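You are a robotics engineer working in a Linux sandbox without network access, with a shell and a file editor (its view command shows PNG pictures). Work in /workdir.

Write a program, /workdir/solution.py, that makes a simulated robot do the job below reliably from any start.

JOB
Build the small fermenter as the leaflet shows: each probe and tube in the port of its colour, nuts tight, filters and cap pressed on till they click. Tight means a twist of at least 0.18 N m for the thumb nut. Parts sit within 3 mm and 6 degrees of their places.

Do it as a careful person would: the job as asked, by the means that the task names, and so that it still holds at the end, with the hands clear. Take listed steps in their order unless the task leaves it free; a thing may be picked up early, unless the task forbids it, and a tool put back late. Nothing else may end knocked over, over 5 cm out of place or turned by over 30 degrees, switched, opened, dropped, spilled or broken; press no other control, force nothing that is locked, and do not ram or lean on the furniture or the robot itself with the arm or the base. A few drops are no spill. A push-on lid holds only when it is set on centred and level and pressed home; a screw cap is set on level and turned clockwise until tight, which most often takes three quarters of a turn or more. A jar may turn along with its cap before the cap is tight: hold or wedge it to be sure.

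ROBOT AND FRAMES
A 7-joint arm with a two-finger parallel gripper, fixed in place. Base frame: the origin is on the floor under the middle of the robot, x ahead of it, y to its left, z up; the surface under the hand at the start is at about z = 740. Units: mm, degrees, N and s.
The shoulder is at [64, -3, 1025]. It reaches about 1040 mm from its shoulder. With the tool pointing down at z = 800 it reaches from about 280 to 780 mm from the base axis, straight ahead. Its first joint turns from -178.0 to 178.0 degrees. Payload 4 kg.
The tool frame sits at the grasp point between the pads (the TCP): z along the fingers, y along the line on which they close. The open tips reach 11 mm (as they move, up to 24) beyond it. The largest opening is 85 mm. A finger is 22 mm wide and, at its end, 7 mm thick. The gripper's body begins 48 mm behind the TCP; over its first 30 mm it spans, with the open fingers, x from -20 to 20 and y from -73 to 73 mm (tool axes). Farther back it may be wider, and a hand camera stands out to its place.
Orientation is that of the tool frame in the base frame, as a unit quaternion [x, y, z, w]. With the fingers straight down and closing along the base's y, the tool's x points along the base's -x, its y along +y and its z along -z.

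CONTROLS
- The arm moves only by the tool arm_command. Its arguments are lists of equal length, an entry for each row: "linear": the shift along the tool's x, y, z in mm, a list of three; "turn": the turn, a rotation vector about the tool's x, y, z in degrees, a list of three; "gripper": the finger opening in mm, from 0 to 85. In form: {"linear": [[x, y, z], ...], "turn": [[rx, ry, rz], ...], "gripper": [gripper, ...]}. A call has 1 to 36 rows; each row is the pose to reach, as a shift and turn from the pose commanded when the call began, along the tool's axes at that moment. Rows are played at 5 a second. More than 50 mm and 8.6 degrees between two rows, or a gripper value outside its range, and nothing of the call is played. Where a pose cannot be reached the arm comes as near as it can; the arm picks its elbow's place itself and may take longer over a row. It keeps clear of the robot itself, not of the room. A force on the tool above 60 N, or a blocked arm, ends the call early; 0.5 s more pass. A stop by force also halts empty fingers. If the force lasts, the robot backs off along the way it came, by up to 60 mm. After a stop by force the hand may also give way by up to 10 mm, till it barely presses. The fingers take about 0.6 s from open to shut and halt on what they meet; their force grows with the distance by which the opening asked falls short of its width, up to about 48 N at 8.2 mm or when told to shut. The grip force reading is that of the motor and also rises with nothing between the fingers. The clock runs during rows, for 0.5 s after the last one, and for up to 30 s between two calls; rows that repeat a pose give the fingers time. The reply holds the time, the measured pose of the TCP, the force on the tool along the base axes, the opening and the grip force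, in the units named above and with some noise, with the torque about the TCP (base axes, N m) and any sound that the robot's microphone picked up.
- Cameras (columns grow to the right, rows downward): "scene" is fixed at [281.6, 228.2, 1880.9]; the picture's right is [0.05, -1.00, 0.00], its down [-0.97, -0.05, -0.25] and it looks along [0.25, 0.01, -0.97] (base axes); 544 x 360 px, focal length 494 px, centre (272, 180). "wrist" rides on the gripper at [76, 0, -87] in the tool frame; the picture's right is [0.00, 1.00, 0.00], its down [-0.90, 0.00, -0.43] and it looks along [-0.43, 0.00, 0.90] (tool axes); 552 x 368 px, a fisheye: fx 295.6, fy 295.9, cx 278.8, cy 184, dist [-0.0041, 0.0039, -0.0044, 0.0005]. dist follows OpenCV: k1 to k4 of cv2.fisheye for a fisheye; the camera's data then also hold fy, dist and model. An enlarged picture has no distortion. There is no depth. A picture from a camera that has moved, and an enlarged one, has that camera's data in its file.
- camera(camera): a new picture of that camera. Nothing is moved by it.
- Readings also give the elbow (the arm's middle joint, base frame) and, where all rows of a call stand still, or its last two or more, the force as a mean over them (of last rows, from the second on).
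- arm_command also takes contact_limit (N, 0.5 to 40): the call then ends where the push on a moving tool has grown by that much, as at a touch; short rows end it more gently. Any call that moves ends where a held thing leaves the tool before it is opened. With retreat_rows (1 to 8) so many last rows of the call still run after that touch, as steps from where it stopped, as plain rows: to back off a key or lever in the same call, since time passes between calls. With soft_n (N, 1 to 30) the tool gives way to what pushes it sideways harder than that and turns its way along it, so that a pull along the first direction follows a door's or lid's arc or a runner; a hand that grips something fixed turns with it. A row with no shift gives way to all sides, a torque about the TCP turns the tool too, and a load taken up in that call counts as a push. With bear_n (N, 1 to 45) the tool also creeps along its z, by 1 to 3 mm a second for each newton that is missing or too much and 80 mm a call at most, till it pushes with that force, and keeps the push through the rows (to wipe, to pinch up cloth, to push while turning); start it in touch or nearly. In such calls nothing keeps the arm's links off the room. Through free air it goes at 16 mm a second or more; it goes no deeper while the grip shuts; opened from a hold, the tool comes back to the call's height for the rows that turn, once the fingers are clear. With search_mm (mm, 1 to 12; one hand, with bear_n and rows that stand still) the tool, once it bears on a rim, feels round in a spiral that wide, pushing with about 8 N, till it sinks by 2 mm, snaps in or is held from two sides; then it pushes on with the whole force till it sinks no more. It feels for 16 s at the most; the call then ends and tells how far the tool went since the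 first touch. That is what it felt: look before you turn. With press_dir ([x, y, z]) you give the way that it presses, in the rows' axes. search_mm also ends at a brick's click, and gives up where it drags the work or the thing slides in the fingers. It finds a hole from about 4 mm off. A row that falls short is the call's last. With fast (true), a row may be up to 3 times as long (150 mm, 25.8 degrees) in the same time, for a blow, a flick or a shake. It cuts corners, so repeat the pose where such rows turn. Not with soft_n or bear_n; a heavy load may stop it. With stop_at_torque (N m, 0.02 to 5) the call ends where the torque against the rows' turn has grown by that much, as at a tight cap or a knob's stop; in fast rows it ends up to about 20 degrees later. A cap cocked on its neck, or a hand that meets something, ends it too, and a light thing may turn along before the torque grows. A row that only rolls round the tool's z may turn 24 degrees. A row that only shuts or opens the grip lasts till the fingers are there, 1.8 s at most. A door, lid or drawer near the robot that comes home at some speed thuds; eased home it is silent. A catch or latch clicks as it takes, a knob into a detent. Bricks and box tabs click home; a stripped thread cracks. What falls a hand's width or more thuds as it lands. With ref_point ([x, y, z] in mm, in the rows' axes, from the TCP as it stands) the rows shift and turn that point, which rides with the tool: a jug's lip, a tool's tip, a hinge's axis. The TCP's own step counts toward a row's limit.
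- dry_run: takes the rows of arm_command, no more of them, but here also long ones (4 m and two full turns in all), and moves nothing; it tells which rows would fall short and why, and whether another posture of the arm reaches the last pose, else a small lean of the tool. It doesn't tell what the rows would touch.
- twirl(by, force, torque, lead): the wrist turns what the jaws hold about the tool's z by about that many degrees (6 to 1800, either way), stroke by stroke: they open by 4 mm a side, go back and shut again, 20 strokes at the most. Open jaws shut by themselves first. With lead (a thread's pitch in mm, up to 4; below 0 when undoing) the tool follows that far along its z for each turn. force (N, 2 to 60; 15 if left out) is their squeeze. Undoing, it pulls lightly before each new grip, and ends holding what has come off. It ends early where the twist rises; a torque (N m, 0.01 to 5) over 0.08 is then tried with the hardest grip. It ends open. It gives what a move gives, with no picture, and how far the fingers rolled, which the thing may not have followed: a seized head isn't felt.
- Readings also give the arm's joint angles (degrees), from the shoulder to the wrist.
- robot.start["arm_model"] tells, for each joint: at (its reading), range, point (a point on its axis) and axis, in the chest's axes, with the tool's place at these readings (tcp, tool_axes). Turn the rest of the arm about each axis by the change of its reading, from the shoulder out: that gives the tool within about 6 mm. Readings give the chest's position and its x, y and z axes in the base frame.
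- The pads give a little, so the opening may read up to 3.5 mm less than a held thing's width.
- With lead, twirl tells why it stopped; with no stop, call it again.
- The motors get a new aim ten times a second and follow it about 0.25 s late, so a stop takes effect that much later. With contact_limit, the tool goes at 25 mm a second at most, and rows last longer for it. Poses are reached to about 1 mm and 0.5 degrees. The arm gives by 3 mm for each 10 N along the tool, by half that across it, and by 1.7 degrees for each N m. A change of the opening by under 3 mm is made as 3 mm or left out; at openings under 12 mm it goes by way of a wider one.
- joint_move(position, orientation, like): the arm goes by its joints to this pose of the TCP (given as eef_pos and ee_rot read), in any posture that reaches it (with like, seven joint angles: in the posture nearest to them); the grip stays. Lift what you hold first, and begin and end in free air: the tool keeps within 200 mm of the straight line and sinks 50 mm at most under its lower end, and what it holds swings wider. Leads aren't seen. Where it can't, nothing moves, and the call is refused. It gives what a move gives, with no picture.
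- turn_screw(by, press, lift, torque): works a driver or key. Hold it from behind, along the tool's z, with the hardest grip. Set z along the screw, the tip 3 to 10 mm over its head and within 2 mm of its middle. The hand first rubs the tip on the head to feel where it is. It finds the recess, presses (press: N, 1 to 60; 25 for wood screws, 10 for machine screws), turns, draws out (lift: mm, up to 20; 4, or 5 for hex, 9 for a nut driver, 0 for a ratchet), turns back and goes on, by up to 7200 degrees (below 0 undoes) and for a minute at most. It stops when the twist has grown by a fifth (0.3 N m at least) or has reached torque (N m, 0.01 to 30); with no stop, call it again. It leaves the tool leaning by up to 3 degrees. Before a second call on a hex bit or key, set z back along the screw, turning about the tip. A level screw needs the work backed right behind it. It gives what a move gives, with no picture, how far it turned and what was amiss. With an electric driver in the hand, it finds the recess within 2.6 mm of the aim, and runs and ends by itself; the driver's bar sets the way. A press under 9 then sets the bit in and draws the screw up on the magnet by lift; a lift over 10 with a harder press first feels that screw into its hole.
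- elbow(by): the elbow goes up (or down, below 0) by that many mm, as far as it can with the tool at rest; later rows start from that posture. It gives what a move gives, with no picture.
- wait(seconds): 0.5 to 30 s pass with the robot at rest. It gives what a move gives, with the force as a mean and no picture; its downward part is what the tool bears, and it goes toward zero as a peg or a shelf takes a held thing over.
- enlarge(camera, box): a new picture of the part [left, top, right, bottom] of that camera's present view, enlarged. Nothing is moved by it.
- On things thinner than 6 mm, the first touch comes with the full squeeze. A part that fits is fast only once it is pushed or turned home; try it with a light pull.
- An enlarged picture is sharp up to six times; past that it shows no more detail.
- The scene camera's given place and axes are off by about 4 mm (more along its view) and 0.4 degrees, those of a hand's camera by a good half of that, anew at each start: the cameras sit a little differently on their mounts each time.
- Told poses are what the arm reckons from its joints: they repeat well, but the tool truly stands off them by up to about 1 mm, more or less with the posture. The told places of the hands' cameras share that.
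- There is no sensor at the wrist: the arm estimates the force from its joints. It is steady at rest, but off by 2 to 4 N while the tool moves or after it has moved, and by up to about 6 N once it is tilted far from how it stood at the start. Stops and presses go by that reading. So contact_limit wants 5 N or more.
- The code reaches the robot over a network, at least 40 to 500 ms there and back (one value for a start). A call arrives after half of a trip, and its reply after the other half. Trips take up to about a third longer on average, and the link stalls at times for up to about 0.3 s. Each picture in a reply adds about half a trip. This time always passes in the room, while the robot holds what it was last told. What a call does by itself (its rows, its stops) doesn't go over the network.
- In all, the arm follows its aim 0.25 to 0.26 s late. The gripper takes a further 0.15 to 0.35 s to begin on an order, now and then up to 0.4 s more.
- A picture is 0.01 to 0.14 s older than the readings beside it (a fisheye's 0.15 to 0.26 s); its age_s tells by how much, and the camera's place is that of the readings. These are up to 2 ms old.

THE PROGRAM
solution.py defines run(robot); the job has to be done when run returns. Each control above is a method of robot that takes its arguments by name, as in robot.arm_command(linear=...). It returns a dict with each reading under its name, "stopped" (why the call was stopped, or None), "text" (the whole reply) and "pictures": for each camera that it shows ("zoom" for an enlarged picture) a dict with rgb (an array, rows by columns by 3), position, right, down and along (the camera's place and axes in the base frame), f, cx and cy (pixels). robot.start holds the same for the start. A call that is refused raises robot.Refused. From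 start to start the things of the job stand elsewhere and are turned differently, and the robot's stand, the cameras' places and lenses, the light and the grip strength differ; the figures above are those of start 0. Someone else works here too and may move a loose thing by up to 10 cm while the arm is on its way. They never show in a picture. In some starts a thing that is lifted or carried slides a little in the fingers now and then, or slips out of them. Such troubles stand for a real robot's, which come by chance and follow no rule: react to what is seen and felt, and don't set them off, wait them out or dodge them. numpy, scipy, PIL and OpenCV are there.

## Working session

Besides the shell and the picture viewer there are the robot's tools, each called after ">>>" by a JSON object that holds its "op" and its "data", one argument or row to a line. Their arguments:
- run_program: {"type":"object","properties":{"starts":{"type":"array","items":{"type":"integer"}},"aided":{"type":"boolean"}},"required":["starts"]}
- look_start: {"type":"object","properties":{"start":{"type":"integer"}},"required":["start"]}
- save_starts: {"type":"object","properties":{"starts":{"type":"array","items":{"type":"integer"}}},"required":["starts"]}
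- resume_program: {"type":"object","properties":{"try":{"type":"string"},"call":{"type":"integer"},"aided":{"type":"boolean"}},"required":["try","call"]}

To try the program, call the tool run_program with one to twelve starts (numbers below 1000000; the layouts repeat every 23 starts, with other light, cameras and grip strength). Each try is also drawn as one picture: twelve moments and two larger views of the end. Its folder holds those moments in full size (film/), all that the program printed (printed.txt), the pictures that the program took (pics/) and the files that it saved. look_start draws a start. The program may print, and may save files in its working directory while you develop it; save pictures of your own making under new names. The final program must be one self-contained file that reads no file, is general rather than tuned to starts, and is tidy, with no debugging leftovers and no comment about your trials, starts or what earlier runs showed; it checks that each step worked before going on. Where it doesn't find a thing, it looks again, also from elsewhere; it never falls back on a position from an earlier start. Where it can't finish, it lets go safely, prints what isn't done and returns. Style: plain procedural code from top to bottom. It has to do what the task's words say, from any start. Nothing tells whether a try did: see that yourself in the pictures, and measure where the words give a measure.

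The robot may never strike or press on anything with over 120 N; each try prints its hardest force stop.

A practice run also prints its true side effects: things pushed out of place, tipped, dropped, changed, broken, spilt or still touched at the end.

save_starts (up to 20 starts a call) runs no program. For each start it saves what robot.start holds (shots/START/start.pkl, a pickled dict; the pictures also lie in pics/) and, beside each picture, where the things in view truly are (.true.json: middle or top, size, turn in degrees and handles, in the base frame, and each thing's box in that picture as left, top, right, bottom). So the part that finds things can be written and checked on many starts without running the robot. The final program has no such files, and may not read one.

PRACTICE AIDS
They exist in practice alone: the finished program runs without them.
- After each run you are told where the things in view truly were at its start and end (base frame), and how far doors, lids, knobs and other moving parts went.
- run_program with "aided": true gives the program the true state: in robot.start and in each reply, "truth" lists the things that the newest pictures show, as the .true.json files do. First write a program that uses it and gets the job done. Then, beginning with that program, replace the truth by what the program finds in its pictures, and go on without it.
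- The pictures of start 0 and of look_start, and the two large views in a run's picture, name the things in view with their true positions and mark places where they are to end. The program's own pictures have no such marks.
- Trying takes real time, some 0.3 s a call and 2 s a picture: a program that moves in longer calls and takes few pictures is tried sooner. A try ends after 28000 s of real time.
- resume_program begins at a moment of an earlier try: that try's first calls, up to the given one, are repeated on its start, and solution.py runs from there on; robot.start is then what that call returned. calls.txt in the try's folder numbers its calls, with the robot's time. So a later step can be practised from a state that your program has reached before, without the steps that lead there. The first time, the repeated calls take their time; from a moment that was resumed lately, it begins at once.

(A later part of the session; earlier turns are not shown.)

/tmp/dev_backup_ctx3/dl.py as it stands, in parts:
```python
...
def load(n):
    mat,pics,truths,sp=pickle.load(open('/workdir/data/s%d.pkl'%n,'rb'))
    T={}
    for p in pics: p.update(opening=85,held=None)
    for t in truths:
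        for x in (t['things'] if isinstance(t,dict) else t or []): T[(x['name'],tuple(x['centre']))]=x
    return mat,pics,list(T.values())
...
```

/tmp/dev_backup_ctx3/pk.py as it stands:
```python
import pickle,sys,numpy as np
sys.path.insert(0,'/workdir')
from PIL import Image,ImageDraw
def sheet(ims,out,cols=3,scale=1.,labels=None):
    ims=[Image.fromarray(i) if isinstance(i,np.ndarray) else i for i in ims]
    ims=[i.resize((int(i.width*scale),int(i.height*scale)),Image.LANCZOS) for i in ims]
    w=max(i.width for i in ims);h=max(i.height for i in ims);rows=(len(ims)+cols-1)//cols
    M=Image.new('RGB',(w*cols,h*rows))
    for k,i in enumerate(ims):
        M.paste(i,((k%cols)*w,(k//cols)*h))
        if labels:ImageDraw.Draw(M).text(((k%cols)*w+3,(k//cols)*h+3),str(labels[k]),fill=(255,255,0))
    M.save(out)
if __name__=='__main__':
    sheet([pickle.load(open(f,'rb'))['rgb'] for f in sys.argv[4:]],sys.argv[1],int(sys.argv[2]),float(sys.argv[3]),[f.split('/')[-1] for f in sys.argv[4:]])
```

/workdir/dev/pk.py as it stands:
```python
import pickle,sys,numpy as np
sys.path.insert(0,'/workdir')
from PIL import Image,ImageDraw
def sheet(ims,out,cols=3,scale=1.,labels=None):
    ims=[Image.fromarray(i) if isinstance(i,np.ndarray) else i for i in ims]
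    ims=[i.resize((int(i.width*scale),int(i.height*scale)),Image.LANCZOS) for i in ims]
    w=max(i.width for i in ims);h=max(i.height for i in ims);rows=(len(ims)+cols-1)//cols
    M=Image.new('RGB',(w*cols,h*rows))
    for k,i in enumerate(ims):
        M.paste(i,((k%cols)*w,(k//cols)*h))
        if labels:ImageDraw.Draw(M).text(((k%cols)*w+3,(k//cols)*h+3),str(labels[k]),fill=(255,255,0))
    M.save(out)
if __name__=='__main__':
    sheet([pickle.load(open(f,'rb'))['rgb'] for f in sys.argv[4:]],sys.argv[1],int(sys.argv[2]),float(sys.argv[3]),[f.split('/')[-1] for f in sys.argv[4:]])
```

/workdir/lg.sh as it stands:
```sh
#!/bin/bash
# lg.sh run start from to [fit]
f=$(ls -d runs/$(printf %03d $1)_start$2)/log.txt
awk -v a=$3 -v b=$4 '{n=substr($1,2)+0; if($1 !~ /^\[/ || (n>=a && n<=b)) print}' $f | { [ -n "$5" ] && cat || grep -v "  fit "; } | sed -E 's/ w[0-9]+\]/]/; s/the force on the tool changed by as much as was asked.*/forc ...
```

>>> {"op": "run_program", "data": {
  "starts": [3,4,7,8,9,10,12,13,14,15,16,17],
  "aided": true
}}

```text
start 3: the program ran to its end; ended at 1711 s after 878 calls; force stops 0; side effects: none; picture: runs/026_start3/film.png
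truly, at the start (base frame, mm): fermenter vessel middle [631.0, 146.0, 808.0], turned 87.0 degrees; stirrer shaft middle [674.0, -138.0, 812.0], turned -76.0 degrees; impeller middle [484.0, 482.0, 749.0], turned 107.0 degrees; impeller middle [435.0, 212.0, 749.0], turned -8.0 degrees; spacer sleeve middle [530.0, -186.0, 750.0], turned 11.0 degrees; gasket ring middle [469.0, -76.0, 754.0], turned -100.0 degrees; head plate middle [643.0, 391.0, 756.0], turned -72.0 degrees; air sparger middle [705.0, -57.0, 811.0], turned -76.0 degrees; harvest tube middle [663.0, -91.0, 803.0], turned -76.0 degrees; acidity probe middle [715.0, -103.0, 801.0], turned -76.0 degrees; oxygen probe middle [727.0, -149.0, 801.0], turned -76.0 degrees; temperature probe middle [739.0, -196.0, 801.0], turned -76.0 degrees; exhaust condenser middle [686.0, -184.0, 793.0], turned -76.0 degrees; stirrer motor middle [360.0, 490.0, 776.0], turned -38.0 degrees; thumb nut middle [464.0, 574.0, 747.0], turned -121.0 degrees; thumb nut middle [403.0, 133.0, 747.0], turned -105.0 degrees
truly, at the end (base frame, mm): fermenter vessel middle [631.0, 146.0, 808.0], turned 87.0 degrees; head plate middle [632.0, 147.0, 866.0], turned 86.0 degrees; air sparger middle [649.0, 114.0, 831.0], turned -25.0 degrees; harvest tube middle [653.0, 178.0, 839.0], turned -45.0 degrees; acidity probe middle [669.0, 145.0, 847.0], turned -15.0 degrees; oxygen probe middle [616.0, 180.0, 847.0], turned 69.0 degrees; temperature probe middle [611.0, 117.0, 847.0], turned 154.0 degrees; exhaust condenser middle [595.0, 150.0, 883.0], turned -6.0 degrees; stirrer motor middle [536.0, 337.0, 759.0], turned -124.0 degrees; thumb nut middle [674.0, 89.0, 867.0], turned 133.0 degrees; thumb nut middle [681.0, 199.0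, 867.0], turned -62.0 degrees; thumb nut middle [559.0, 151.0, 867.0], turned -79.0 degrees; air filter middle [614.0, 581.0, 753.0], turned -153.0 degrees; exhaust filter middle [413.0, 421.0, 753.0], turned 75.0 degrees; tube cap middle [362.0, 230.0, 749.0], turned 133.0 degrees
Stopped, as the motor could not be taken. Not done: motor, cap, white filter, blue filter.

start 4: the program ran to its end; ended at 1776 s after 818 calls; force stops 0; side effects: none; picture: runs/026_start4/film.png
truly, at the start (base frame, mm): fermenter vessel middle [641.0, 80.0, 808.0], turned -92.0 degrees; stirrer shaft middle [679.0, -172.0, 812.0], turned -89.0 degrees; impeller middle [362.0, 248.0, 749.0], turned 140.0 degrees; impeller middle [383.0, -132.0, 749.0], turned -105.0 degrees; spacer sleeve middle [510.0, 84.0, 750.0], turned 126.0 degrees; gasket ring middle [496.0, -105.0, 754.0], turned -88.0 degrees; head plate middle [612.0, 322.0, 756.0], turned 2.0 degrees; air sparger middle [727.0, -100.0, 811.0], turned -89.0 degrees; harvest tube middle [678.0, -124.0, 803.0], turned -89.0 degrees; acidity probe middle [727.0, -147.0, 801.0], turned -89.0 degrees; oxygen probe middle [728.0, -195.0, 801.0], turned -89.0 degrees; temperature probe middle [729.0, -243.0, 801.0], turned -89.0 degrees; exhaust condenser middle [680.0, -220.0, 793.0], turned -89.0 degrees; stirrer motor middle [542.0, 497.0, 776.0], turned 131.0 degrees; thumb nut middle [309.0, 394.0, 747.0], turned -148.0 degrees; thumb nut middle [641.0, 494.0, 747.0], turned -45.0 degrees
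truly, at the end (base frame, mm): fermenter vessel middle [642.0, 80.0, 808.0], turned -92.0 degrees; head plate middle [642.0, 80.0, 866.0], turned -92.0 degrees; air sparger middle [624.0, 111.0, 831.0], turned 49.0 degrees; harvest tube middle [624.0, 49.0, 839.0], turned -28.0 degrees; acidity probe middle [606.0, 81.0, 847.0], turned 31.0 degrees; oxygen probe middle [660.0, 47.0, 847.0], turned 38.0 degrees; temperature probe middle [662.0, 111.0, 847.0], turned -18.0 degrees; exhaust condenser middle [680.0, 79.0, 883.0], turned -19.0 degrees; stirrer motor middle [643.0, 80.0, 897.0], turned 81.0 degrees; thumb nut middle [594.0, 26.0, 867.0], turned -139.0 degrees; thumb nut middle [597.0, 137.0, 867.0], turned -105.0 degrees; thumb nut middle [714.0, 77.0, 867.0], turned -109.0 degrees; air filter middle [625.0, 113.0, 901.0], turned -150.0 degrees; exhaust filter middle [680.0, 79.0, 935.0], turned -1.0 degrees; tube cap middle [622.0, 48.0, 897.0], turned -94.0 degrees

start 7: the program ran to its end; ended at 1872 s after 996 calls; force stops 0; side effects: none; picture: runs/026_start7/film.png
truly, at the start (base frame, mm): fermenter vessel middle [604.0, 235.0, 808.0], turned -81.0 degrees; stirrer shaft middle [673.0, 21.0, 812.0], turned -92.0 degrees; impeller middle [388.0, 227.0, 749.0], turned -90.0 degrees; impeller middle [443.0, -25.0, 749.0], turned 142.0 degrees; spacer sleeve middle [423.0, 403.0, 750.0], turned 116.0 degrees; gasket ring middle [554.0, 14.0, 754.0], turned -90.0 degrees; head plate middle [648.0, 475.0, 756.0], turned -80.0 degrees; air sparger middle [725.0, 90.0, 811.0], turned -92.0 degrees; harvest tube middle [675.0, 69.0, 803.0], turned -92.0 degrees; acidity probe middle [722.0, 43.0, 801.0], turned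 -92.0 degrees; oxygen probe middle [720.0, -5.0, 801.0], turned -92.0 degrees; temperature probe middle [718.0, -53.0, 801.0], turned -92.0 degrees; exhaust condenser middle [671.0, -27.0, 793.0], turned -92.0 degrees; stirrer motor middle [490.0, 741.0, 776.0], turned -73.0 degrees; thumb nut middle [627.0, 629.0, 747.0], turned 94.0 degrees; thumb nut middle [424.0, 335.0, 747.0], turned -116.0 degrees
truly, at the end (base frame, mm): fermenter vessel middle [605.0, 235.0, 808.0], turned -81.0 degrees; head plate middle [606.0, 235.0, 866.0], turned -81.0 degrees; air sparger middle [584.0, 263.0, 831.0], turned 88.0 degrees; harvest tube middle [594.0, 201.0, 839.0], turned -72.0 degrees; acidity probe middle [570.0, 229.0, 847.0], turned 158.0 degrees; oxygen probe middle [630.0, 206.0, 847.0], turned -8.0 degrees; temperature probe middle [620.0, 270.0, 847.0], turned -1.0 degrees; exhaust condenser middle [643.0, 241.0, 883.0], turned -51.0 degrees; stirrer motor middle [606.0, 235.0, 897.0], turned -123.0 degrees; thumb nut middle [550.0, 282.0, 867.0], turned 25.0 degrees; thumb nut middle [568.0, 173.0, 867.0], turned -88.0 degrees; thumb nut middle [676.0, 247.0, 867.0], turned -95.0 degrees; air filter middle [582.0, 264.0, 901.0], turned 29.0 degrees; exhaust filter middle [643.0, 242.0, 936.0], turned -92.0 degrees; tube cap middle [592.0, 200.0, 897.0], turned 157.0 degrees

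start 8: the program ran to its end; ended at 2177 s after 1030 calls; force stops 0; side effects: none; picture: runs/026_start8/film.png
truly, at the start (base frame, mm): fermenter vessel middle [634.0, 5.0, 808.0], turned -89.0 degrees; stirrer shaft middle [678.0, -240.0, 812.0], turned -88.0 degrees; impeller middle [459.0, 161.0, 749.0], turned 27.0 degrees; impeller middle [534.0, 137.0, 749.0], turned 6.0 degrees; spacer sleeve middle [448.0, 214.0, 750.0], turned 173.0 degrees; gasket ring middle [452.0, -111.0, 754.0], turned -87.0 degrees; head plate middle [638.0, 318.0, 756.0], turned -91.0 degrees; air sparger middle [724.0, -168.0, 811.0], turned -88.0 degrees; harvest tube middle [676.0, -193.0, 803.0], turned -88.0 degrees; acidity probe middle [725.0, -215.0, 801.0], turned -88.0 degrees; oxygen probe middle [727.0, -263.0, 801.0], turned -88.0 degrees; temperature probe middle [728.0, -311.0, 801.0], turned -88.0 degrees; exhaust condenser middle [680.0, -288.0, 793.0], turned -88.0 degrees; stirrer motor middle [700.0, 137.0, 776.0], turned 61.0 degrees; thumb nut middle [425.0, 69.0, 747.0], turned 48.0 degrees; thumb nut middle [697.0, 205.0, 747.0], turned -178.0 degrees
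truly, at the end (base frame, mm): fermenter vessel middle [633.0, 5.0, 808.0], turned -89.0 degrees; head plate middle [633.0, 5.0, 866.0], turned -89.0 degrees; air sparger middle [615.0, 38.0, 831.0], turned 51.0 degrees; harvest tube middle [615.0, -26.0, 839.0], turned -28.0 degrees; acidity probe middle [597.0, 4.0, 847.0], turned 46.0 degrees; oxygen probe middle [652.0, -27.0, 847.0], turned 152.0 degrees; temperature probe middle [652.0, 37.0, 847.0], turned 12.0 degrees; exhaust condenser middle [671.0, 6.0, 883.0], turned -51.0 degrees; stirrer motor middle [634.0, 5.0, 897.0], turned 41.0 degrees; thumb nut middle [705.0, 5.0, 867.0], turned 31.0 degrees; thumb nut middle [587.0, 60.0, 867.0], turned 95.0 degrees; thumb nut middle [588.0, -51.0, 867.0], turned -120.0 degrees; air filter middle [651.0, 169.0, 753.0], turned -40.0 degrees; exhaust filter middle [671.0, 6.0, 935.0], turned -23.0 degrees; tube cap middle [615.0, -28.0, 897.0], turned -119.0 degrees
Stopped, as the blue filter could not be taken. Not done: blue filter.

start 9: the program ran to its end; ended at 1354 s after 757 calls; force stops 0; side effects: none; picture: runs/026_start9/film.png
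truly, at the start (base frame, mm): fermenter vessel middle [612.0, -31.0, 808.0], turned 11.0 degrees; stirrer shaft middle [684.0, -247.0, 812.0], turned -93.0 degrees; impeller middle [473.0, -127.0, 749.0], turned 1.0 degrees; impeller middle [333.0, -51.0, 749.0], turned 10.0 degrees; spacer sleeve middle [671.0, 99.0, 750.0], turned 82.0 degrees; gasket ring middle [516.0, -263.0, 754.0], turned -59.0 degrees; head plate middle [611.0, 218.0, 756.0], turned -7.0 degrees; air sparger middle [737.0, -178.0, 811.0], turned -93.0 degrees; harvest tube middle [686.0, -199.0, 803.0], turned -93.0 degrees; acidity probe middle [733.0, -225.0, 801.0], turned -93.0 degrees; oxygen probe middle [731.0, -273.0, 801.0], turned -93.0 degrees; temperature probe middle [729.0, -321.0, 801.0], turned -93.0 degrees; exhaust condenser middle [682.0, -295.0, 793.0], turned -93.0 degrees; stirrer motor middle [582.0, 536.0, 776.0], turned 95.0 degrees; thumb nut middle [612.0, 375.0, 747.0], turned 51.0 degrees; thumb nut middle [402.0, -4.0, 747.0], turned -27.0 degrees
truly, at the end (base frame, mm): fermenter vessel middle [613.0, -30.0, 808.0], turned 11.0 degrees; head plate middle [614.0, -30.0, 866.0], turned 11.0 degrees; air sparger middle [585.0, -54.0, 831.0], turned 147.0 degrees; harvest tube middle [650.0, -41.0, 839.0], turned -72.0 degrees; acidity probe middle [621.0, -65.0, 847.0], turned -2.0 degrees; oxygen probe middle [642.0, -5.0, 847.0], turned -22.0 degrees; temperature probe middle [579.0, -17.0, 847.0], turned 87.0 degrees; exhaust condenser middle [607.0, 7.0, 883.0], turned -52.0 degrees; stirrer motor middle [614.0, -29.0, 897.0], turned 15.0 degrees; thumb nut middle [599.0, 40.0, 867.0], turned -30.0 degrees; thumb nut middle [676.0, -65.0, 867.0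], turned -110.0 degrees; thumb nut middle [567.0, -86.0, 867.0], turned 112.0 degrees; air filter middle [586.0, -54.0, 901.0], turned -12.0 degrees; exhaust filter middle [607.0, 7.0, 935.0], turned 91.0 degrees; tube cap middle [648.0, -42.0, 897.0], turned 132.0 degrees

start 10: the program ran to its end; ended at 1553 s after 831 calls; force stops 0; side effects: none; picture: runs/026_start10/film.png
truly, at the start (base frame, mm): fermenter vessel middle [680.0, 94.0, 808.0], turned -3.0 degrees; stirrer shaft middle [707.0, -150.0, 812.0], turned -90.0 degrees; impeller middle [462.0, 439.0, 749.0], turned 95.0 degrees; impeller middle [494.0, 173.0, 749.0], turned -57.0 degrees; spacer sleeve middle [442.0, -42.0, 750.0], turned -61.0 degrees; gasket ring middle [577.0, -135.0, 754.0], turned -91.0 degrees; head plate middle [688.0, 331.0, 756.0], turned -116.0 degrees; air sparger middle [757.0, -79.0, 811.0], turned -90.0 degrees; harvest tube middle [707.0, -102.0, 803.0], turned -90.0 degrees; acidity probe middle [755.0, -126.0, 801.0], turned -90.0 degrees; oxygen probe middle [755.0, -174.0, 801.0], turned -90.0 degrees; temperature probe middle [755.0, -222.0, 801.0], turned -90.0 degrees; exhaust condenser middle [707.0, -198.0, 793.0], turned -90.0 degrees; stirrer motor middle [467.0, 302.0, 776.0], turned 44.0 degrees; thumb nut middle [605.0, 483.0, 747.0], turned -88.0 degrees; thumb nut middle [401.0, 439.0, 747.0], turned -90.0 degrees
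truly, at the end (base frame, mm): fermenter vessel middle [681.0, 94.0, 808.0], turned -4.0 degrees; head plate middle [682.0, 94.0, 866.0], turned -4.0 degrees; air sparger middle [650.0, 78.0, 831.0], turned -41.0 degrees; acidity probe middle [680.0, 57.0, 847.0], turned -100.0 degrees; oxygen probe middle [716.0, 111.0, 847.0], turned -30.0 degrees; temperature probe middle [652.0, 114.0, 847.0], turned -79.0 degrees; exhaust condenser middle [685.0, 131.0, 883.0], turned -81.0 degrees; stirrer motor middle [683.0, 94.0, 897.0], turned 54.0 degrees; thumb nut middle [623.0, 51.0, 867.0], turned -120.0 degrees; thumb nut middle [686.0, 166.0, 867.0], turned -31.0 degrees; thumb nut middle [733.0, 44.0, 867.0], turned -65.0 degrees; air filter middle [649.0, 78.0, 901.0], turned -180.0 degrees; exhaust filter middle [685.0, 131.0, 935.0], turned 69.0 degrees; tube cap middle [712.0, 73.0, 897.0], turned 62.0 degrees

start 12: the program ran to its end; ended at 1555 s after 873 calls; force stops 0; side effects: none; picture: runs/026_start12/film.png
truly, at the start (base frame, mm): fermenter vessel middle [600.0, 105.0, 808.0], turned -90.0 degrees; stirrer shaft middle [682.0, -126.0, 812.0], turned -98.0 degrees; impeller middle [317.0, 371.0, 749.0], turned 108.0 degrees; impeller middle [384.0, 33.0, 749.0], turned 118.0 degrees; spacer sleeve middle [734.0, 52.0, 750.0], turned -21.0 degrees; gasket ring middle [550.0, -78.0, 754.0], turned -90.0 degrees; head plate middle [630.0, 424.0, 756.0], turned 156.0 degrees; air sparger middle [741.0, -62.0, 811.0], turned -98.0 degrees; harvest tube middle [689.0, -78.0, 803.0], turned -98.0 degrees; acidity probe middle [733.0, -108.0, 801.0], turned -98.0 degrees; oxygen probe middle [727.0, -156.0, 801.0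], turned -98.0 degrees; temperature probe middle [720.0, -203.0, 801.0], turned -98.0 degrees; exhaust condenser middle [676.0, -173.0, 793.0], turned -98.0 degrees; stirrer motor middle [468.0, 569.0, 776.0], turned -73.0 degrees; thumb nut middle [572.0, 569.0, 747.0], turned 133.0 degrees; thumb nut middle [484.0, 318.0, 747.0], turned -65.0 degrees
truly, at the end (base frame, mm): fermenter vessel middle [601.0, 106.0, 808.0], turned -89.0 degrees; head plate middle [602.0, 106.0, 866.0], turned -89.0 degrees; air sparger middle [582.0, 138.0, 831.0], turned 31.0 degrees; harvest tube middle [585.0, 74.0, 839.0], turned 3.0 degrees; acidity probe middle [566.0, 106.0, 847.0], turned 42.0 degrees; oxygen probe middle [622.0, 74.0, 847.0], turned 23.0 degrees; temperature probe middle [620.0, 139.0, 847.0], turned -18.0 degrees; exhaust condenser middle [639.0, 108.0, 883.0], turned -38.0 degrees; stirrer motor middle [602.0, 106.0, 897.0], turned -113.0 degrees; thumb nut middle [553.0, 160.0, 867.0], turned 124.0 degrees; thumb nut middle [673.0, 108.0, 867.0], turned -47.0 degrees; thumb nut middle [556.0, 50.0, 867.0], turned -114.0 degrees; air filter middle [583.0, 138.0, 901.0], turned 144.0 degrees; exhaust filter middle [639.0, 107.0, 936.0], turned 9.0 degrees; tube cap middle [583.0, 74.0, 897.0], turned -4.0 degrees
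The gasket went in by feel but was not made out on its seat.

start 13: the program ran to its end; ended at 1521 s after 764 calls; force stops 0; side effects: none; picture: runs/026_start13/film.png
truly, at the start (base frame, mm): fermenter vessel middle [656.0, 84.0, 808.0], turned 171.0 degrees; stirrer shaft middle [689.0, -218.0, 812.0], turned -89.0 degrees; impeller middle [470.0, -37.0, 749.0], turned 108.0 degrees; impeller middle [388.0, -125.0, 749.0], turned 58.0 degrees; spacer sleeve middle [512.0, 19.0, 750.0], turned -25.0 degrees; gasket ring middle [517.0, -187.0, 754.0], turned -85.0 degrees; head plate middle [655.0, 290.0, 756.0], turned -98.0 degrees; air sparger middle [737.0, -146.0, 811.0], turned -89.0 degrees; harvest tube middle [688.0, -170.0, 803.0], turned -89.0 degrees; acidity probe middle [736.0, -194.0, 801.0], turned -89.0 degrees; oxygen probe middle [737.0, -242.0, 801.0], turned -89.0 degrees; temperature probe middle [738.0, -290.0, 801.0], turned -89.0 degrees; exhaust condenser middle [690.0, -266.0, 793.0], turned -89.0 degrees; stirrer motor middle [615.0, 573.0, 776.0], turned 62.0 degrees; thumb nut middle [507.0, 187.0, 747.0], turned -26.0 degrees; thumb nut middle [616.0, 481.0, 747.0], turned -21.0 degrees
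truly, at the end (base frame, mm): fermenter vessel middle [655.0, 83.0, 808.0], turned 171.0 degrees; head plate middle [655.0, 82.0, 866.0], turned 171.0 degrees; air sparger middle [689.0, 95.0, 831.0], turned -49.0 degrees; harvest tube middle [626.0, 105.0, 839.0], turned -89.0 degrees; acidity probe middle [660.0, 118.0, 847.0], turned -9.0 degrees; oxygen probe middle [621.0, 68.0, 847.0], turned 122.0 degrees; temperature probe middle [683.0, 58.0, 847.0], turned -169.0 degrees; exhaust condenser middle [650.0, 45.0, 883.0], turned -49.0 degrees; stirrer motor middle [655.0, 82.0, 897.0], turned 52.0 degrees; thumb nut middle [608.0, 138.0, 867.0], turned -23.0 degrees; thumb nut middle [717.0, 120.0, 867.0], turned -37.0 degrees; thumb nut middle [644.0, 12.0, 867.0], turned 107.0 degrees; air filter middle [690.0, 96.0, 901.0], turned -122.0 degrees; exhaust filter middle [650.0, 45.0, 935.0], turned 56.0 degrees; tube cap middle [626.0, 106.0, 897.0], turned -168.0 degrees

start 14: the program ran to its end; ended at 1739 s after 831 calls; force stops 0; side effects: none; picture: runs/026_start14/film.png
truly, at the start (base frame, mm): fermenter vessel middle [612.0, 215.0, 808.0], turned -87.0 degrees; stirrer shaft middle [690.0, -32.0, 812.0], turned -79.0 degrees; impeller middle [409.0, 351.0, 749.0], turned -62.0 degrees; impeller middle [288.0, 143.0, 749.0], turned -37.0 degrees; spacer sleeve middle [510.0, 396.0, 750.0], turned -122.0 degrees; gasket ring middle [551.0, -3.0, 754.0], turned -78.0 degrees; head plate middle [641.0, 518.0, 756.0], turned -103.0 degrees; air sparger middle [724.0, 48.0, 811.0], turned -79.0 degrees; harvest tube middle [681.0, 15.0, 803.0], turned -79.0 degrees; acidity probe middle [732.0, 1.0, 801.0], turned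 -79.0 degrees; oxygen probe middle [742.0, -46.0, 801.0], turned -79.0 degrees; temperature probe middle [751.0, -93.0, 801.0], turned -79.0 degrees; exhaust condenser middle [700.0, -79.0, 793.0], turned -79.0 degrees; stirrer motor middle [646.0, 733.0, 776.0], turned -134.0 degrees; thumb nut middle [366.0, 595.0, 747.0], turned -60.0 degrees; thumb nut middle [433.0, 586.0, 747.0], turned -157.0 degrees
truly, at the end (base frame, mm): fermenter vessel middle [613.0, 215.0, 808.0], turned -87.0 degrees; head plate middle [613.0, 216.0, 866.0], turned -87.0 degrees; air sparger middle [592.0, 246.0, 831.0], turned 79.0 degrees; harvest tube middle [596.0, 182.0, 839.0], turned -95.0 degrees; acidity probe middle [577.0, 214.0, 847.0], turned 41.0 degrees; oxygen probe middle [634.0, 184.0, 847.0], turned 36.0 degrees; temperature probe middle [630.0, 250.0, 847.0], turned -23.0 degrees; exhaust condenser middle [651.0, 218.0, 883.0], turned 31.0 degrees; stirrer motor middle [614.0, 217.0, 897.0], turned 146.0 degrees; thumb nut middle [685.0, 219.0, 867.0], turned -51.0 degrees; thumb nut middle [563.0, 268.0, 867.0], turned 109.0 degrees; thumb nut middle [570.0, 157.0, 867.0], turned -122.0 degrees; air filter middle [593.0, 247.0, 901.0], turned 60.0 degrees; exhaust filter middle [651.0, 219.0, 936.0], turned 108.0 degrees; tube cap middle [597.0, 184.0, 897.0], turned 54.0 degrees

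start 15: the program ran to its end; ended at 1430 s after 818 calls; force stops 0; side effects: none; picture: runs/026_start15/film.png
truly, at the start (base frame, mm): fermenter vessel middle [586.0, 15.0, 808.0], turned -95.0 degrees; stirrer shaft middle [693.0, -226.0, 812.0], turned -94.0 degrees; impeller middle [482.0, 163.0, 749.0], turned -151.0 degrees; impeller middle [359.0, -57.0, 749.0], turned 164.0 degrees; spacer sleeve middle [451.0, 34.0, 750.0], turned 144.0 degrees; gasket ring middle [491.0, -191.0, 754.0], turned -72.0 degrees; head plate middle [626.0, 329.0, 756.0], turned -108.0 degrees; air sparger middle [747.0, -159.0, 811.0], turned -94.0 degrees; harvest tube middle [696.0, -178.0, 803.0], turned -94.0 degrees; acidity probe middle [742.0, -206.0, 801.0], turned -94.0 degrees; oxygen probe middle [739.0, -254.0, 801.0], turned -94.0 degrees; temperature probe middle [735.0, -302.0, 801.0], turned -94.0 degrees; exhaust condenser middle [689.0, -274.0, 793.0], turned -94.0 degrees; stirrer motor middle [477.0, 287.0, 776.0], turned -166.0 degrees; thumb nut middle [350.0, 386.0, 747.0], turned -26.0 degrees; thumb nut middle [551.0, 520.0, 747.0], turned -96.0 degrees
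truly, at the end (base frame, mm): fermenter vessel middle [586.0, 15.0, 808.0], turned -95.0 degrees; head plate middle [587.0, 15.0, 866.0], turned -96.0 degrees; air sparger middle [573.0, 48.0, 831.0], turned 46.0 degrees; harvest tube middle [567.0, -15.0, 839.0], turned -24.0 degrees; acidity probe middle [551.0, 18.0, 847.0], turned 77.0 degrees; oxygen probe middle [603.0, -19.0, 847.0], turned 16.0 degrees; temperature probe middle [608.0, 46.0, 847.0], turned 146.0 degrees; exhaust condenser middle [624.0, 12.0, 883.0], turned -34.0 degrees; stirrer motor middle [588.0, 15.0, 897.0], turned 175.0 degrees; thumb nut middle [535.0, -35.0, 867.0], turned -91.0 degrees; thumb nut middle [545.0, 74.0, 867.0], turned -160.0 degrees; thumb nut middle [658.0, 8.0, 867.0], turned -178.0 degrees; air filter middle [571.0, 49.0, 901.0], turned -6.0 degrees; exhaust filter middle [624.0, 12.0, 935.0], turned 124.0 degrees; tube cap middle [565.0, -15.0, 897.0], turned -7.0 degrees

start 16: the program ran to its end; ended at 1518 s after 819 calls; force stops 0; side effects: none; picture: runs/026_start16/film.png
truly, at the start (base frame, mm): fermenter vessel middle [623.0, 161.0, 808.0], turned -90.0 degrees; stirrer shaft middle [731.0, -46.0, 812.0], turned -97.0 degrees; impeller middle [545.0, 340.0, 749.0], turned -114.0 degrees; impeller middle [408.0, 55.0, 749.0], turned -67.0 degrees; spacer sleeve middle [551.0, 278.0, 750.0], turned -9.0 degrees; gasket ring middle [574.0, -14.0, 754.0], turned -87.0 degrees; head plate middle [694.0, 375.0, 756.0], turned -178.0 degrees; air sparger middle [789.0, 18.0, 811.0], turned -97.0 degrees; harvest tube middle [737.0, 1.0, 803.0], turned -97.0 degrees; acidity probe middle [782.0, -28.0, 801.0], turned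 -97.0 degrees; oxygen probe middle [776.0, -76.0, 801.0], turned -97.0 degrees; temperature probe middle [770.0, -124.0, 801.0], turned -97.0 degrees; exhaust condenser middle [726.0, -94.0, 793.0], turned -97.0 degrees; stirrer motor middle [756.0, 537.0, 776.0], turned -112.0 degrees; thumb nut middle [607.0, 510.0, 747.0], turned -65.0 degrees; thumb nut middle [488.0, 238.0, 747.0], turned 87.0 degrees
truly, at the end (base frame, mm): fermenter vessel middle [623.0, 161.0, 808.0], turned -91.0 degrees; head plate middle [622.0, 161.0, 866.0], turned -91.0 degrees; air sparger middle [605.0, 192.0, 831.0], turned -139.0 degrees; harvest tube middle [604.0, 130.0, 839.0], turned -25.0 degrees; acidity probe middle [586.0, 161.0, 847.0], turned 53.0 degrees; oxygen probe middle [641.0, 129.0, 847.0], turned -8.0 degrees; temperature probe middle [642.0, 193.0, 847.0], turned -26.0 degrees; exhaust condenser middle [660.0, 161.0, 883.0], turned -38.0 degrees; stirrer motor middle [623.0, 161.0, 897.0], turned -159.0 degrees; thumb nut middle [577.0, 216.0, 867.0], turned -100.0 degrees; thumb nut middle [576.0, 106.0, 867.0], turned 39.0 degrees; thumb nut middle [695.0, 160.0, 867.0], turned -111.0 degrees; air filter middle [604.0, 194.0, 901.0], turned 129.0 degrees; exhaust filter middle [660.0, 161.0, 935.0], turned 51.0 degrees; tube cap middle [603.0, 129.0, 897.0], turned -137.0 degrees

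start 17: the program ran to its end; ended at 1513 s after 785 calls; force stops 0; side effects: none; picture: runs/026_start17/film.png
truly, at the start (base frame, mm): fermenter vessel middle [586.0, 149.0, 808.0], turned -90.0 degrees; stirrer shaft middle [689.0, -66.0, 812.0], turned -87.0 degrees; impeller middle [407.0, 402.0, 749.0], turned 36.0 degrees; impeller middle [337.0, 76.0, 749.0], turned -165.0 degrees; spacer sleeve middle [360.0, 283.0, 750.0], turned -63.0 degrees; gasket ring middle [530.0, -64.0, 754.0], turned -102.0 degrees; head plate middle [637.0, 360.0, 756.0], turned -110.0 degrees; air sparger middle [734.0, 7.0, 811.0], turned -87.0 degrees; harvest tube middle [686.0, -18.0, 803.0], turned -87.0 degrees; acidity probe middle [735.0, -40.0, 801.0], turned -87.0 degrees; oxygen probe middle [738.0, -88.0, 801.0], turned -87.0 degrees; temperature probe middle [740.0, -136.0, 801.0], turned -87.0 degrees; exhaust condenser middle [691.0, -114.0, 793.0], turned -87.0 degrees; stirrer motor middle [455.0, 636.0, 776.0], turned 92.0 degrees; thumb nut middle [501.0, 274.0, 747.0], turned 6.0 degrees; thumb nut middle [444.0, 333.0, 747.0], turned 53.0 degrees
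truly, at the end (base frame, mm): fermenter vessel middle [586.0, 150.0, 808.0], turned -90.0 degrees; head plate middle [587.0, 150.0, 866.0], turned -90.0 degrees; air sparger middle [570.0, 182.0, 831.0], turned 94.0 degrees; harvest tube middle [569.0, 117.0, 839.0], turned -107.0 degrees; acidity probe middle [551.0, 150.0, 847.0], turned 93.0 degrees; oxygen probe middle [605.0, 117.0, 847.0], turned 23.0 degrees; temperature probe middle [606.0, 183.0, 847.0], turned 152.0 degrees; exhaust condenser middle [625.0, 150.0, 883.0], turned 3.0 degrees; stirrer motor middle [588.0, 150.0, 897.0], turned 43.0 degrees; thumb nut middle [658.0, 150.0, 867.0], turned 10.0 degrees; thumb nut middle [540.0, 95.0, 867.0], turned 8.0 degrees; thumb nut middle [540.0, 205.0, 867.0], turned -103.0 degrees; air filter middle [568.0, 182.0, 901.0], turned -63.0 degrees; exhaust filter middle [625.0, 150.0, 935.0], turned 98.0 degrees; tube cap middle [568.0, 118.0, 897.0], turned 106.0 degrees
```

```bash
cd /workdir; python sm.py 26; tail -qn1 runs/026_*/log.txt | tr '\n' ' '
```

```text
3 survey FA ...|imp@122 SLIP seek take! seek i |gas@168 i in_place! ..|nut@309 s s s i .......|mot@631 SLIP THUD seek take! seek take! seek take! survey c22 take! seek! seek survey c22 take! seek! seek survey c22 take! survey c21 take! seek! seek survey c26 take! seek! seek survey 
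4 survey seek FA ......|nut@193 SLIP THUD seek s s s i |nut@317 s s s i |nut@419 s i .|yel@542 i in_place! .....|cap@674 i i *26 |whi@717 i s s i *27 |blu@766 s s s i *28 
7 survey FA ......|nut@189 s s s s s s |nut@298 s s |nut@395 s s s s s s s s s s s s s s s insert! FA s s s s s s s s i ......|mot@720 s s s s s s s s s s s s s s s insert! FA take! seek s s s s s s i |cap@852 take! seek s s s i *16 |whi@908 c14 i *32 |blu@947 s s s i *19 
8 survey FA ................|cap@631 i *25 |whi@667 i *23 |blu@703 SLIP THUD seek! seek survey take! seek! seek survey take! seek! seek survey take! survey take! seek! seek survey take! seek! seek survey take! survey take! seek! seek survey take! seek! seek survey 
9 survey FA .......|nut@286 s s s i ........|cap@635 i *14 |whi@669 i *31 |blu@707 s s s i *18 
10 survey FA |sha@60 s s i .....|nut@198 s s |nut@301 s s s s s s s s s s s s s s s insert! FA s s s i |nut@483 s s s i .......|cap@739 i i |whi@766 i *17 |blu@801 i s *0 
12 survey FA .|imp@80 take! seek i ..|gas@153 i in_place! in_place! in_place! in_place! confirm! |pla@188 i s s s s i s s s i |nut@242 s s s i |nut@351 s s s i |nut@455 s s s s |pur@565 s i ....|spa@676 take! seek s .|cap@729 s s i |whi@759 s s *25 |blu@801 s s s s s s s s s s i *16 
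13 survey FA ........|nut@390 s i .......|cap@658 i *25 |whi@694 i *31 |blu@732 i s *2 
14 survey FA .|imp@82 SLIP seek i |sle@119 take! seek i ...|nut@217 s s s i |nut@327 s s s i |nut@430 s s s i |pur@532 c12 i |yel@553 i in_place! ..|har@622 SLIP seek i .|mot@682 c18 i |cap@703 i *15 |whi@737 i i *17 |blu@778 s s s i *26 SLIP 
15 survey FA ......|nut@188 s s s i .|nut@420 take! seek s s s i .......|cap@695 i *21 |whi@729 i *33 |blu@767 s s s i *25 
16 survey FA .......|nut@285 s s s i |nut@394 s s s i ......|mot@629 s s s s s s s s i |cap@680 s s i |whi@710 s *17 |blu@744 s s s s s s s s s s s *26 
17 survey FA ......|nut@188 s s s i |nut@296 s s s i |nut@398 s s s i .......|cap@653 s s s i *14 |whi@698 i *24 |blu@734 i s s i *17 
[831 t1553 w7824] END [873 t1555 w7903] END [762 t1521 w7664] END [830 t1739 w7898] END [817 t1430 w7632] END [819 t1518 w7831] END [783 t1513 w7617] END [873 t1711 w7653] END [818 t1776 w8052] END [996 t1872 w8342] END [1025 t2177 w8244] END [756 t1354 w7568] END 
```

```bash
cd /workdir; for s in 3 4 8 14; do echo "== $s"; grep -n -B2 "left the tool" runs/026_start$s/log.txt | sed -E 's/ w[0-9]+\]/]/; s/M \[[^]]*\]//; s/; the commanded.*//; s/  +/ /g' | grep -v "  fit\|^--" | cut -c1-170; done; python - <<'E'
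import pickle,glob
for s,name in ((3,'stirrer motor'),(8,'air filter'),(4,'thumb nut')):
    last=None
    for f in sorted(glob.glob('/workdir/runs/026_start%d/q*.pkl'%s),key=lambda f:int(f.split('/q')[1][:-4])):
        t=[x for x in pickle.load(open(f,'rb'))['truth'] if x['name']==name and x['centre'][2]<800]
        k=str([(x['centre'],x['size'],x['tilt'],x['yaw']) for x in t])
        if t and k!=last and (s!=4 or 190<int(f.split('/q')[1][:-4])<215): print(s,f[-8:],k);last=k
E
```

```text
== 3
99-[127 t249] fit f127_055 [484.45 482.09 740. ] d [ 0. -0.02 0. ] tilt [0. 0.] yaw 46.5 s 0.51
100-[129 t250] arm_command {'contact_limit': 8.0} pos [484.3 482.5 764.8] F [1.0, -1.1, 1.3] op 58.3 
101:[132 t254] arm_command {} pos [484.3 482.6 790.4] F [1.0, 1.0, -1.0] op 34.5 stopped in row 4: the held thing left the tool
406-[638 t1218] arm_command {'contact_limit': 8.0} pos [359.5 490.2 809.1] F [2.0, 1.2, -0.4] op 52.5 
407-[641 t1224] take motor -> True 11.5s
408:[643 t1225] joint_move {} pos [ 561.1 299.5 1027.5] F [5.3, -5.9, -2.4] op 28.4 heard: thud | stopped: the held thing left the tool
== 4
158-[200 t439] arm_command {'contact_limit': 8.0} pos [307.9 392.8 767. ] F [0.7, -1.2, 1.3] op 40.3 
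159-[203 t445] take nut -> True 14.7s
160:[205 t447] joint_move {} pos [440.3 306.2 960.7] F [4.2, -4.8, 1.6] op 16.3 heard: thud | stopped: the held thing left the tool
== 8
451-[710 t1488] arm_command {'contact_limit': 8.0} pos [638.1 450.6 775.9] F [0.9, 0.2, 0.0] op 40.3 
452-[713 t1495] take blue filter -> True 12.2s
453:[715 t1497] joint_move {} pos [ 652.8 179.6 1013.1] F [1.7, -3.0, 0.4] op 15.7 heard: thud | stopped: the held thing left the tool
== 14
61-[89 t204] arm_command {'contact_limit': 8.0} pos [286.6 141.8 766.9] F [0.3, 0.5, 1.6] op 58.1 
62-[92 t210] take impeller -> True 17.9s
63:[93 t210] arm_command {} pos [287.1 141.6 800.6] F [2.9, -0.4, 0.1] op 34.0 stopped in row 1: the held thing left the tool
385-[627 t1352] fit f627_142 [680.2 15.03 745. ] d [-1.12 -0.76 0. ] tilt [ 0.03 -0.04] yaw 0.0 s 0.62
386-[629 t1354] arm_command {'contact_limit': 8.0} pos [680.5 14.8 857.1] F [1.1, -1.3, -0.1] op 32.3 
387:[632 t1359] arm_command {} pos [680.5 15.1 894.4] F [2.5, 0.8, -1.9] op 8.9 stopped in row 6: the held thing left the tool
525-[825 t1728] arm_command {} pos [593.4 247.4 932.1] F [-3.7, -4.4, 24.1] op 12.9 
526-[826 t1730] arm_command {} pos [592.3 246.4 931.2] F [-4.4, -3.1, 26.4] op 9.2 heard: snap
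527:[827 t1732] arm_command {} pos [592.6 247.6 939.8] F [1.1, 0.3, -2.9] op 11.6 stopped in row 5: the held thing left the tool
3 q003.pkl [([360.0, 490.0, 776.0], [38.0, 38.0, 72.0], 0, -38.0)]
3 q647.pkl [([536.0, 337.0, 759.0], [38.0, 38.0, 72.0], 90, -124.0)]
4 q192.pkl [([309.0, 394.0, 747.0], [26.0, 26.0, 15.0], 0, -148.0), ([641.0, 494.0, 747.0], [26.0, 26.0, 15.0], 0, -45.0)]
4 q209.pkl [([464.0, 342.0, 747.0], [26.0, 26.0, 15.0], 0, -92.0), ([641.0, 494.0, 747.0], [26.0, 26.0, 15.0], 0, -45.0)]
```

```bash
cd /workdir; ./lg.sh 26 8 713 800 fit | sed 's/M \[[^]]*\]//' | cut -c1-150 | grep -v "740\. \] d.*s 0.[5-9]" | head -20; ls runs/026_start8/f7[1-3]* runs/026_start3/f6[45]*; python - <<'E'
exec(open('/workdir/dev/dl.py').read())
import os
ims=[]
for s,ns in ((8,(719,720,721)),(3,(647,648,653))):
    fs=sorted(glob.glob('/workdir/runs/026_start%d/q*.pkl'%s));fs=[f for f in fs if ns[0]-2<=int(f.split('/q')[1][:-4])][:3]
    for f in fs:
        p=pickle.load(open(f,'rb'));ims.append(cv2.resize(cv2.imdecode(p['rgb'],1),(420,420)));print(f,[x for x in p['truth'] if x['name'] in('air filter',)])
cv2.imwrite('/tmp/a.png',np.vstack([np.hstack(ims[:3]),np.hstack(ims[3:])])[...,::-1])
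E
```

```text
[713 t1495] take blue filter -> True
[715 t1497] joint_move {} pos [ 652.8 179.6 1013.1] F [1.7, -3.0, 0.4]  op 15.7 heard: thud | stopped: the held thing left the tool; the commanded pos
[721 t1509] fit f721_158 [650.89 170.57 740. ] d [-0.14 -0.26 0. ] tilt [0. 0.] yaw -71.8 s 0.23
[722 t1509] fit f722_159 [649.18 159.35 740. ] d [-0.85 6.52 0. ] tilt [0. 0.] yaw -71.8 s 0.23
[722 t1509] seek blue filter -> False
[726 t1517] REFUSED joint_move it found no way there; nothing moved
[747 t1549] fit f747_160 [650.65 170.07 740. ] d [0.65 1.07 0. ] tilt [0. 0.] yaw 0.0 s 0.38
[747 t1549] survey -> [('shaft', array([634., 5.])), ('harvest tube', array([616., -27.])), ('condenser', array([671., 6.])), ('sparger', array([615.,
[747 t1549] plan_grip blue filter -> {'cost': 0.8, 'lean': 6.0, 'offset': (0, 0), 'take': 30.0, 'give': 310.0, 'fall': 0.0}
[751 t1580] fit f751_161 [657.61 170.15 740. ] d [6.96 0.08 0. ] tilt [0. 0.] yaw 0.0 s 0.20
[751 t1580] take blue filter -> False
[757 t1589] fit f757_162 [651.42 170.29 740. ] d [ 0.77 -0.78 0. ] tilt [0. 0.] yaw 0.0 s 0.20
[758 t1589] fit f758_163 [649.41 159.25 740. ] d [-0.24 6.18 0. ] tilt [0. 0.] yaw 0.0 s 0.25
[758 t1589] seek blue filter -> False
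[783 t1628] fit f783_164 [650.52 170.15 740. ] d [-0.48 1.15 0. ] tilt [0. 0.] yaw 0.0 s 0.40
[783 t1628] survey -> [('shaft', array([634., 5.])), ('harvest tube', array([616., -27.])), ('condenser', array([671., 6.])), ('sparger', array([615.,
[783 t1628] plan_grip blue filter -> {'cost': 0.8, 'lean': 6.0, 'offset': (0, 0), 'take': 30.0, 'give': 310.0, 'fall': 0.0}
[787 t1658] fit f787_165 [657.93 169.37 740. ] d [ 7.4 -0.78 0. ] tilt [0. 0.] yaw 0.0 s 0.21
[787 t1658] take blue filter -> False
[793 t1667] fit f793_166 [651.46 170.43 740. ] d [-0.07 0.28 0. ] tilt [0. 0.] yaw 0.0 s 0.20
runs/026_start3/f648_151.jpg
runs/026_start3/f649_152.jpg
runs/026_start3/f653_153.jpg
runs/026_start3/f659_154.jpg
runs/026_start8/f721_158.jpg
runs/026_start8/f722_159.jpg
/workdir/runs/026_start8/q1002.pkl []
/workdir/runs/026_start8/q1005.pkl []
/workdir/runs/026_start8/q1008.pkl []
/workdir/runs/026_start3/q647.pkl []
/workdir/runs/026_start3/q648.pkl []
/workdir/runs/026_start3/q649.pkl []
```

View /tmp/a.png

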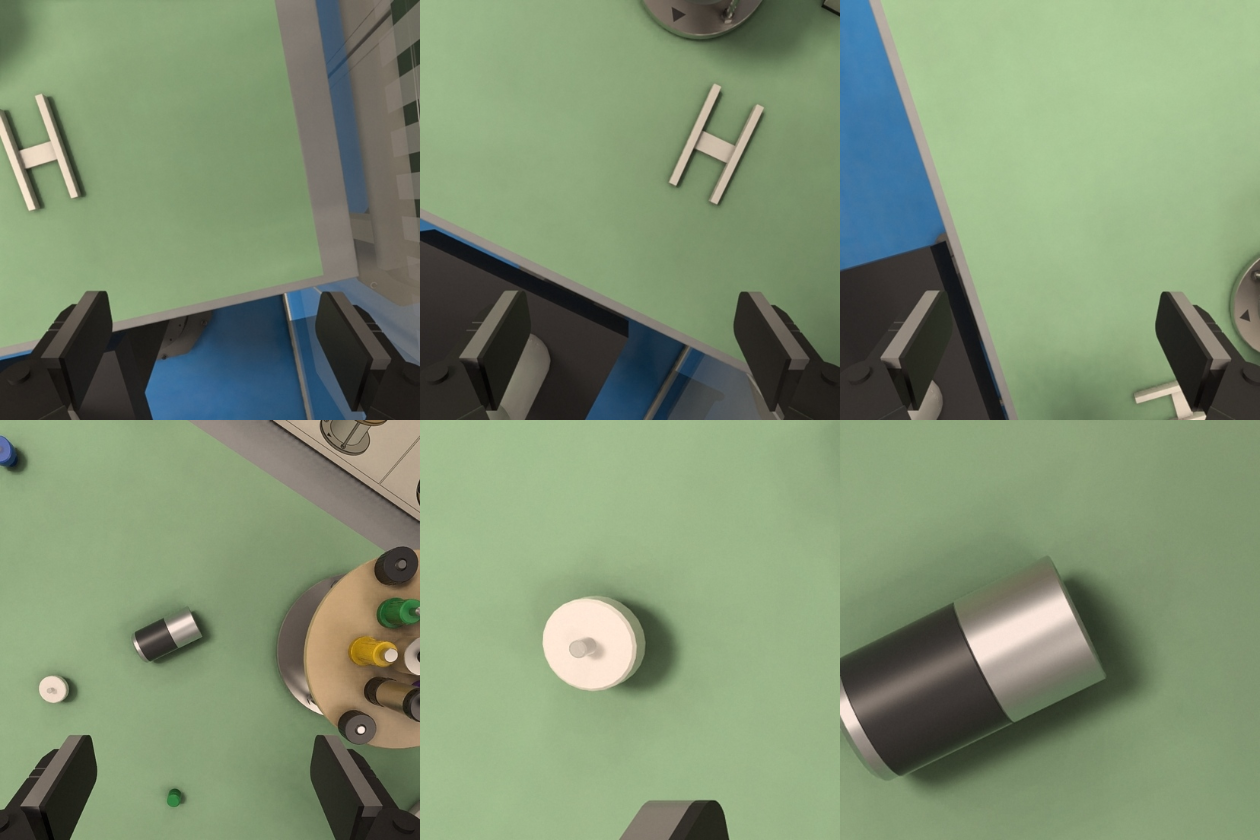

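```bash
cd /workdir; python - <<'E'
exec(open('/workdir/dev/dl.py').read())
ims=[cv2.resize(cv2.imdecode(pickle.load(open('/workdir/runs/026_start8/q%d.pkl'%n,'rb'))['rgb'],1),(400,400)) for n in (720,721,751)]
cv2.imwrite('/tmp/a.png',np.hstack(ims)[...,::-1])
E
```

```text
(no output)
```

View /tmp/a.png

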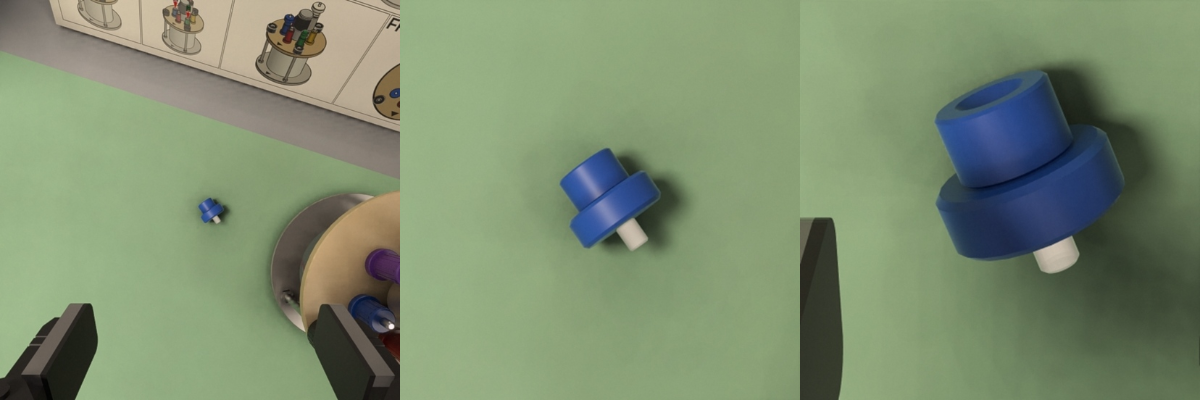

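```bash
cd /workdir
./lg.sh 26 7 405 425 fit | sed 's/M \[[^]]*\]//; s/ op.*stopped.*/ STOP/' | cut -c1-130; ./lg.sh 26 7 426 500 | sed 's/M \[[^]]*\]//; s/F \[[^]]*\]//; s/ op.*stopped.*/ STOP/' | cut -c1-100 | head -32
```

```text
[405 t809] take nut -> True
[409 t818] fit f409_099 [550.23 282.56 898.47] d [-0.17 0.18 0.23] tilt [-0.04 0.16] yaw 59.7 s 0.16
[409 t818] fit f409_100 [552.4 277.22 899.68] d [-0.06 0.83 -0.02] tilt [-3.98 8.49] yaw 58.6 s 0.48
[409 t818] check_load -> (True, array([-12.82, 0.14, 25.11]), array([ 36.19, -0.86, -44.42]))
[410 t818] fit f410_101 [606.17 235.48 740. ] d [0.91 0.74 0. ] tilt [0. 0.] yaw -170.5 s 0.72
[410 t818] resight -> True
[412 t822] {'cl': 9.0} pos [553.7 276.5 903.8] F [-0.3, 4.8, -1.4]  STOP
[415 t826] fit f415_102 [550.95 283.52 898.26] d [ 0.06 0.01 -0.07] tilt [-0.39 -0.21] yaw 58.8 s 0.44
[415 t826] fit f415_103 [551.85 283.09 897.37] d [0.65 0.31 0.07] tilt [-2.76 0.99] yaw 57.2 s 0.55
[415 t826] check_load -> (True, array([-13.98, 0.92, 25.4 ]), array([ 37.57, -3. , -43.16]))
[416 t826] fit f416_104 [601.7 236.54 740. ] d [-4.47 1.06 0. ] tilt [0. 0.] yaw -172.1 s 0.39
[416 t826] resight -> True
[418 t830] {'cl': 14.0} pos [551.9 278.7 904.5] F [-0.2, 2.4, -1.9]  STOP
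[421 t834] {'cl': 14.0} pos [552.5 278.9 904.6] F [-0.9, 2.0, -2.3]  STOP
[424 t838] {'cl': 14.0} pos [550.2 279.1 904.7] F [0.1, 1.6, -1.3]  STOP
[427 t843] {'cl': 14.0} pos [552. 279.8 904.8]   STOP
[430 t847] {'cl': 14.0} pos [549.9 277.8 904.5]   STOP
[433 t851] {'cl': 14.0} pos [550.7 280.6 904.7]   STOP
[436 t855] {'cl': 14.0} pos [552.3 278.2 904.1]   STOP
[439 t860] check_load -> (True, array([-13.43, 0.98, 25.1 ]), array([ 37.41, -3.21, -43.28]))
[440 t860] resight -> True
[442 t864] {'cl': 14.0} pos [558.1 281.4 904. ]   STOP
[445 t868] {'cl': 14.0} pos [561. 281.2 903.6]   STOP
[448 t872] {'cl': 14.0} pos [556. 281.6 904.1]   STOP
[451 t876] {'cl': 14.0} pos [559.8 283.1 903.8]   STOP
[454 t881] {'cl': 14.0} pos [557.7 279.1 903.3]   STOP
[457 t885] {'cl': 14.0} pos [557.2 283.3 903.7]   STOP
[460 t889] {'cl': 14.0} pos [560.2 278.7 902.7]   STOP
[462 t894] insert -> False
[466 t904] check_load -> (True, array([-12.85, 0.98, 24.63]), array([ 37.41, -3.26, -43.28]))
[468 t906] {'cl': 10.0} pos [623.3 624.2 768.6]   op 25.2 
[475 t919] resight -> True
[475 t919] find_assembly -> None
[475 t919] plan_grip nut -> {'cost': 6.1, 'lean': 30.0, 'offset': (0, 0), 'take': 50.0, 'give': 0.0,
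[481 t929] {'cl': 8.0} pos [625.3 628.4 769. ]   op 40.0 
[484 t935] take nut -> True
[488 t942] check_load -> (True, array([-11.02, -0. , 27.86]), array([ 28.69, 0.91, -49.59]))
[489 t942] resight -> True
[491 t946] {'cl': 9.0} pos [546.9 283.5 905.3]   STOP
[494 t950] check_load -> (True, array([-10.91, -0.15, 27.66]), array([ 28.87, 1.6 , -49.47]))
[495 t950] resight -> True
[497 t954] {'cl': 14.0} pos [546.4 282.7 904.8]   STOP
[500 t958] {'cl': 14.0} pos [548.1 283.6 905.1]   STOP
```

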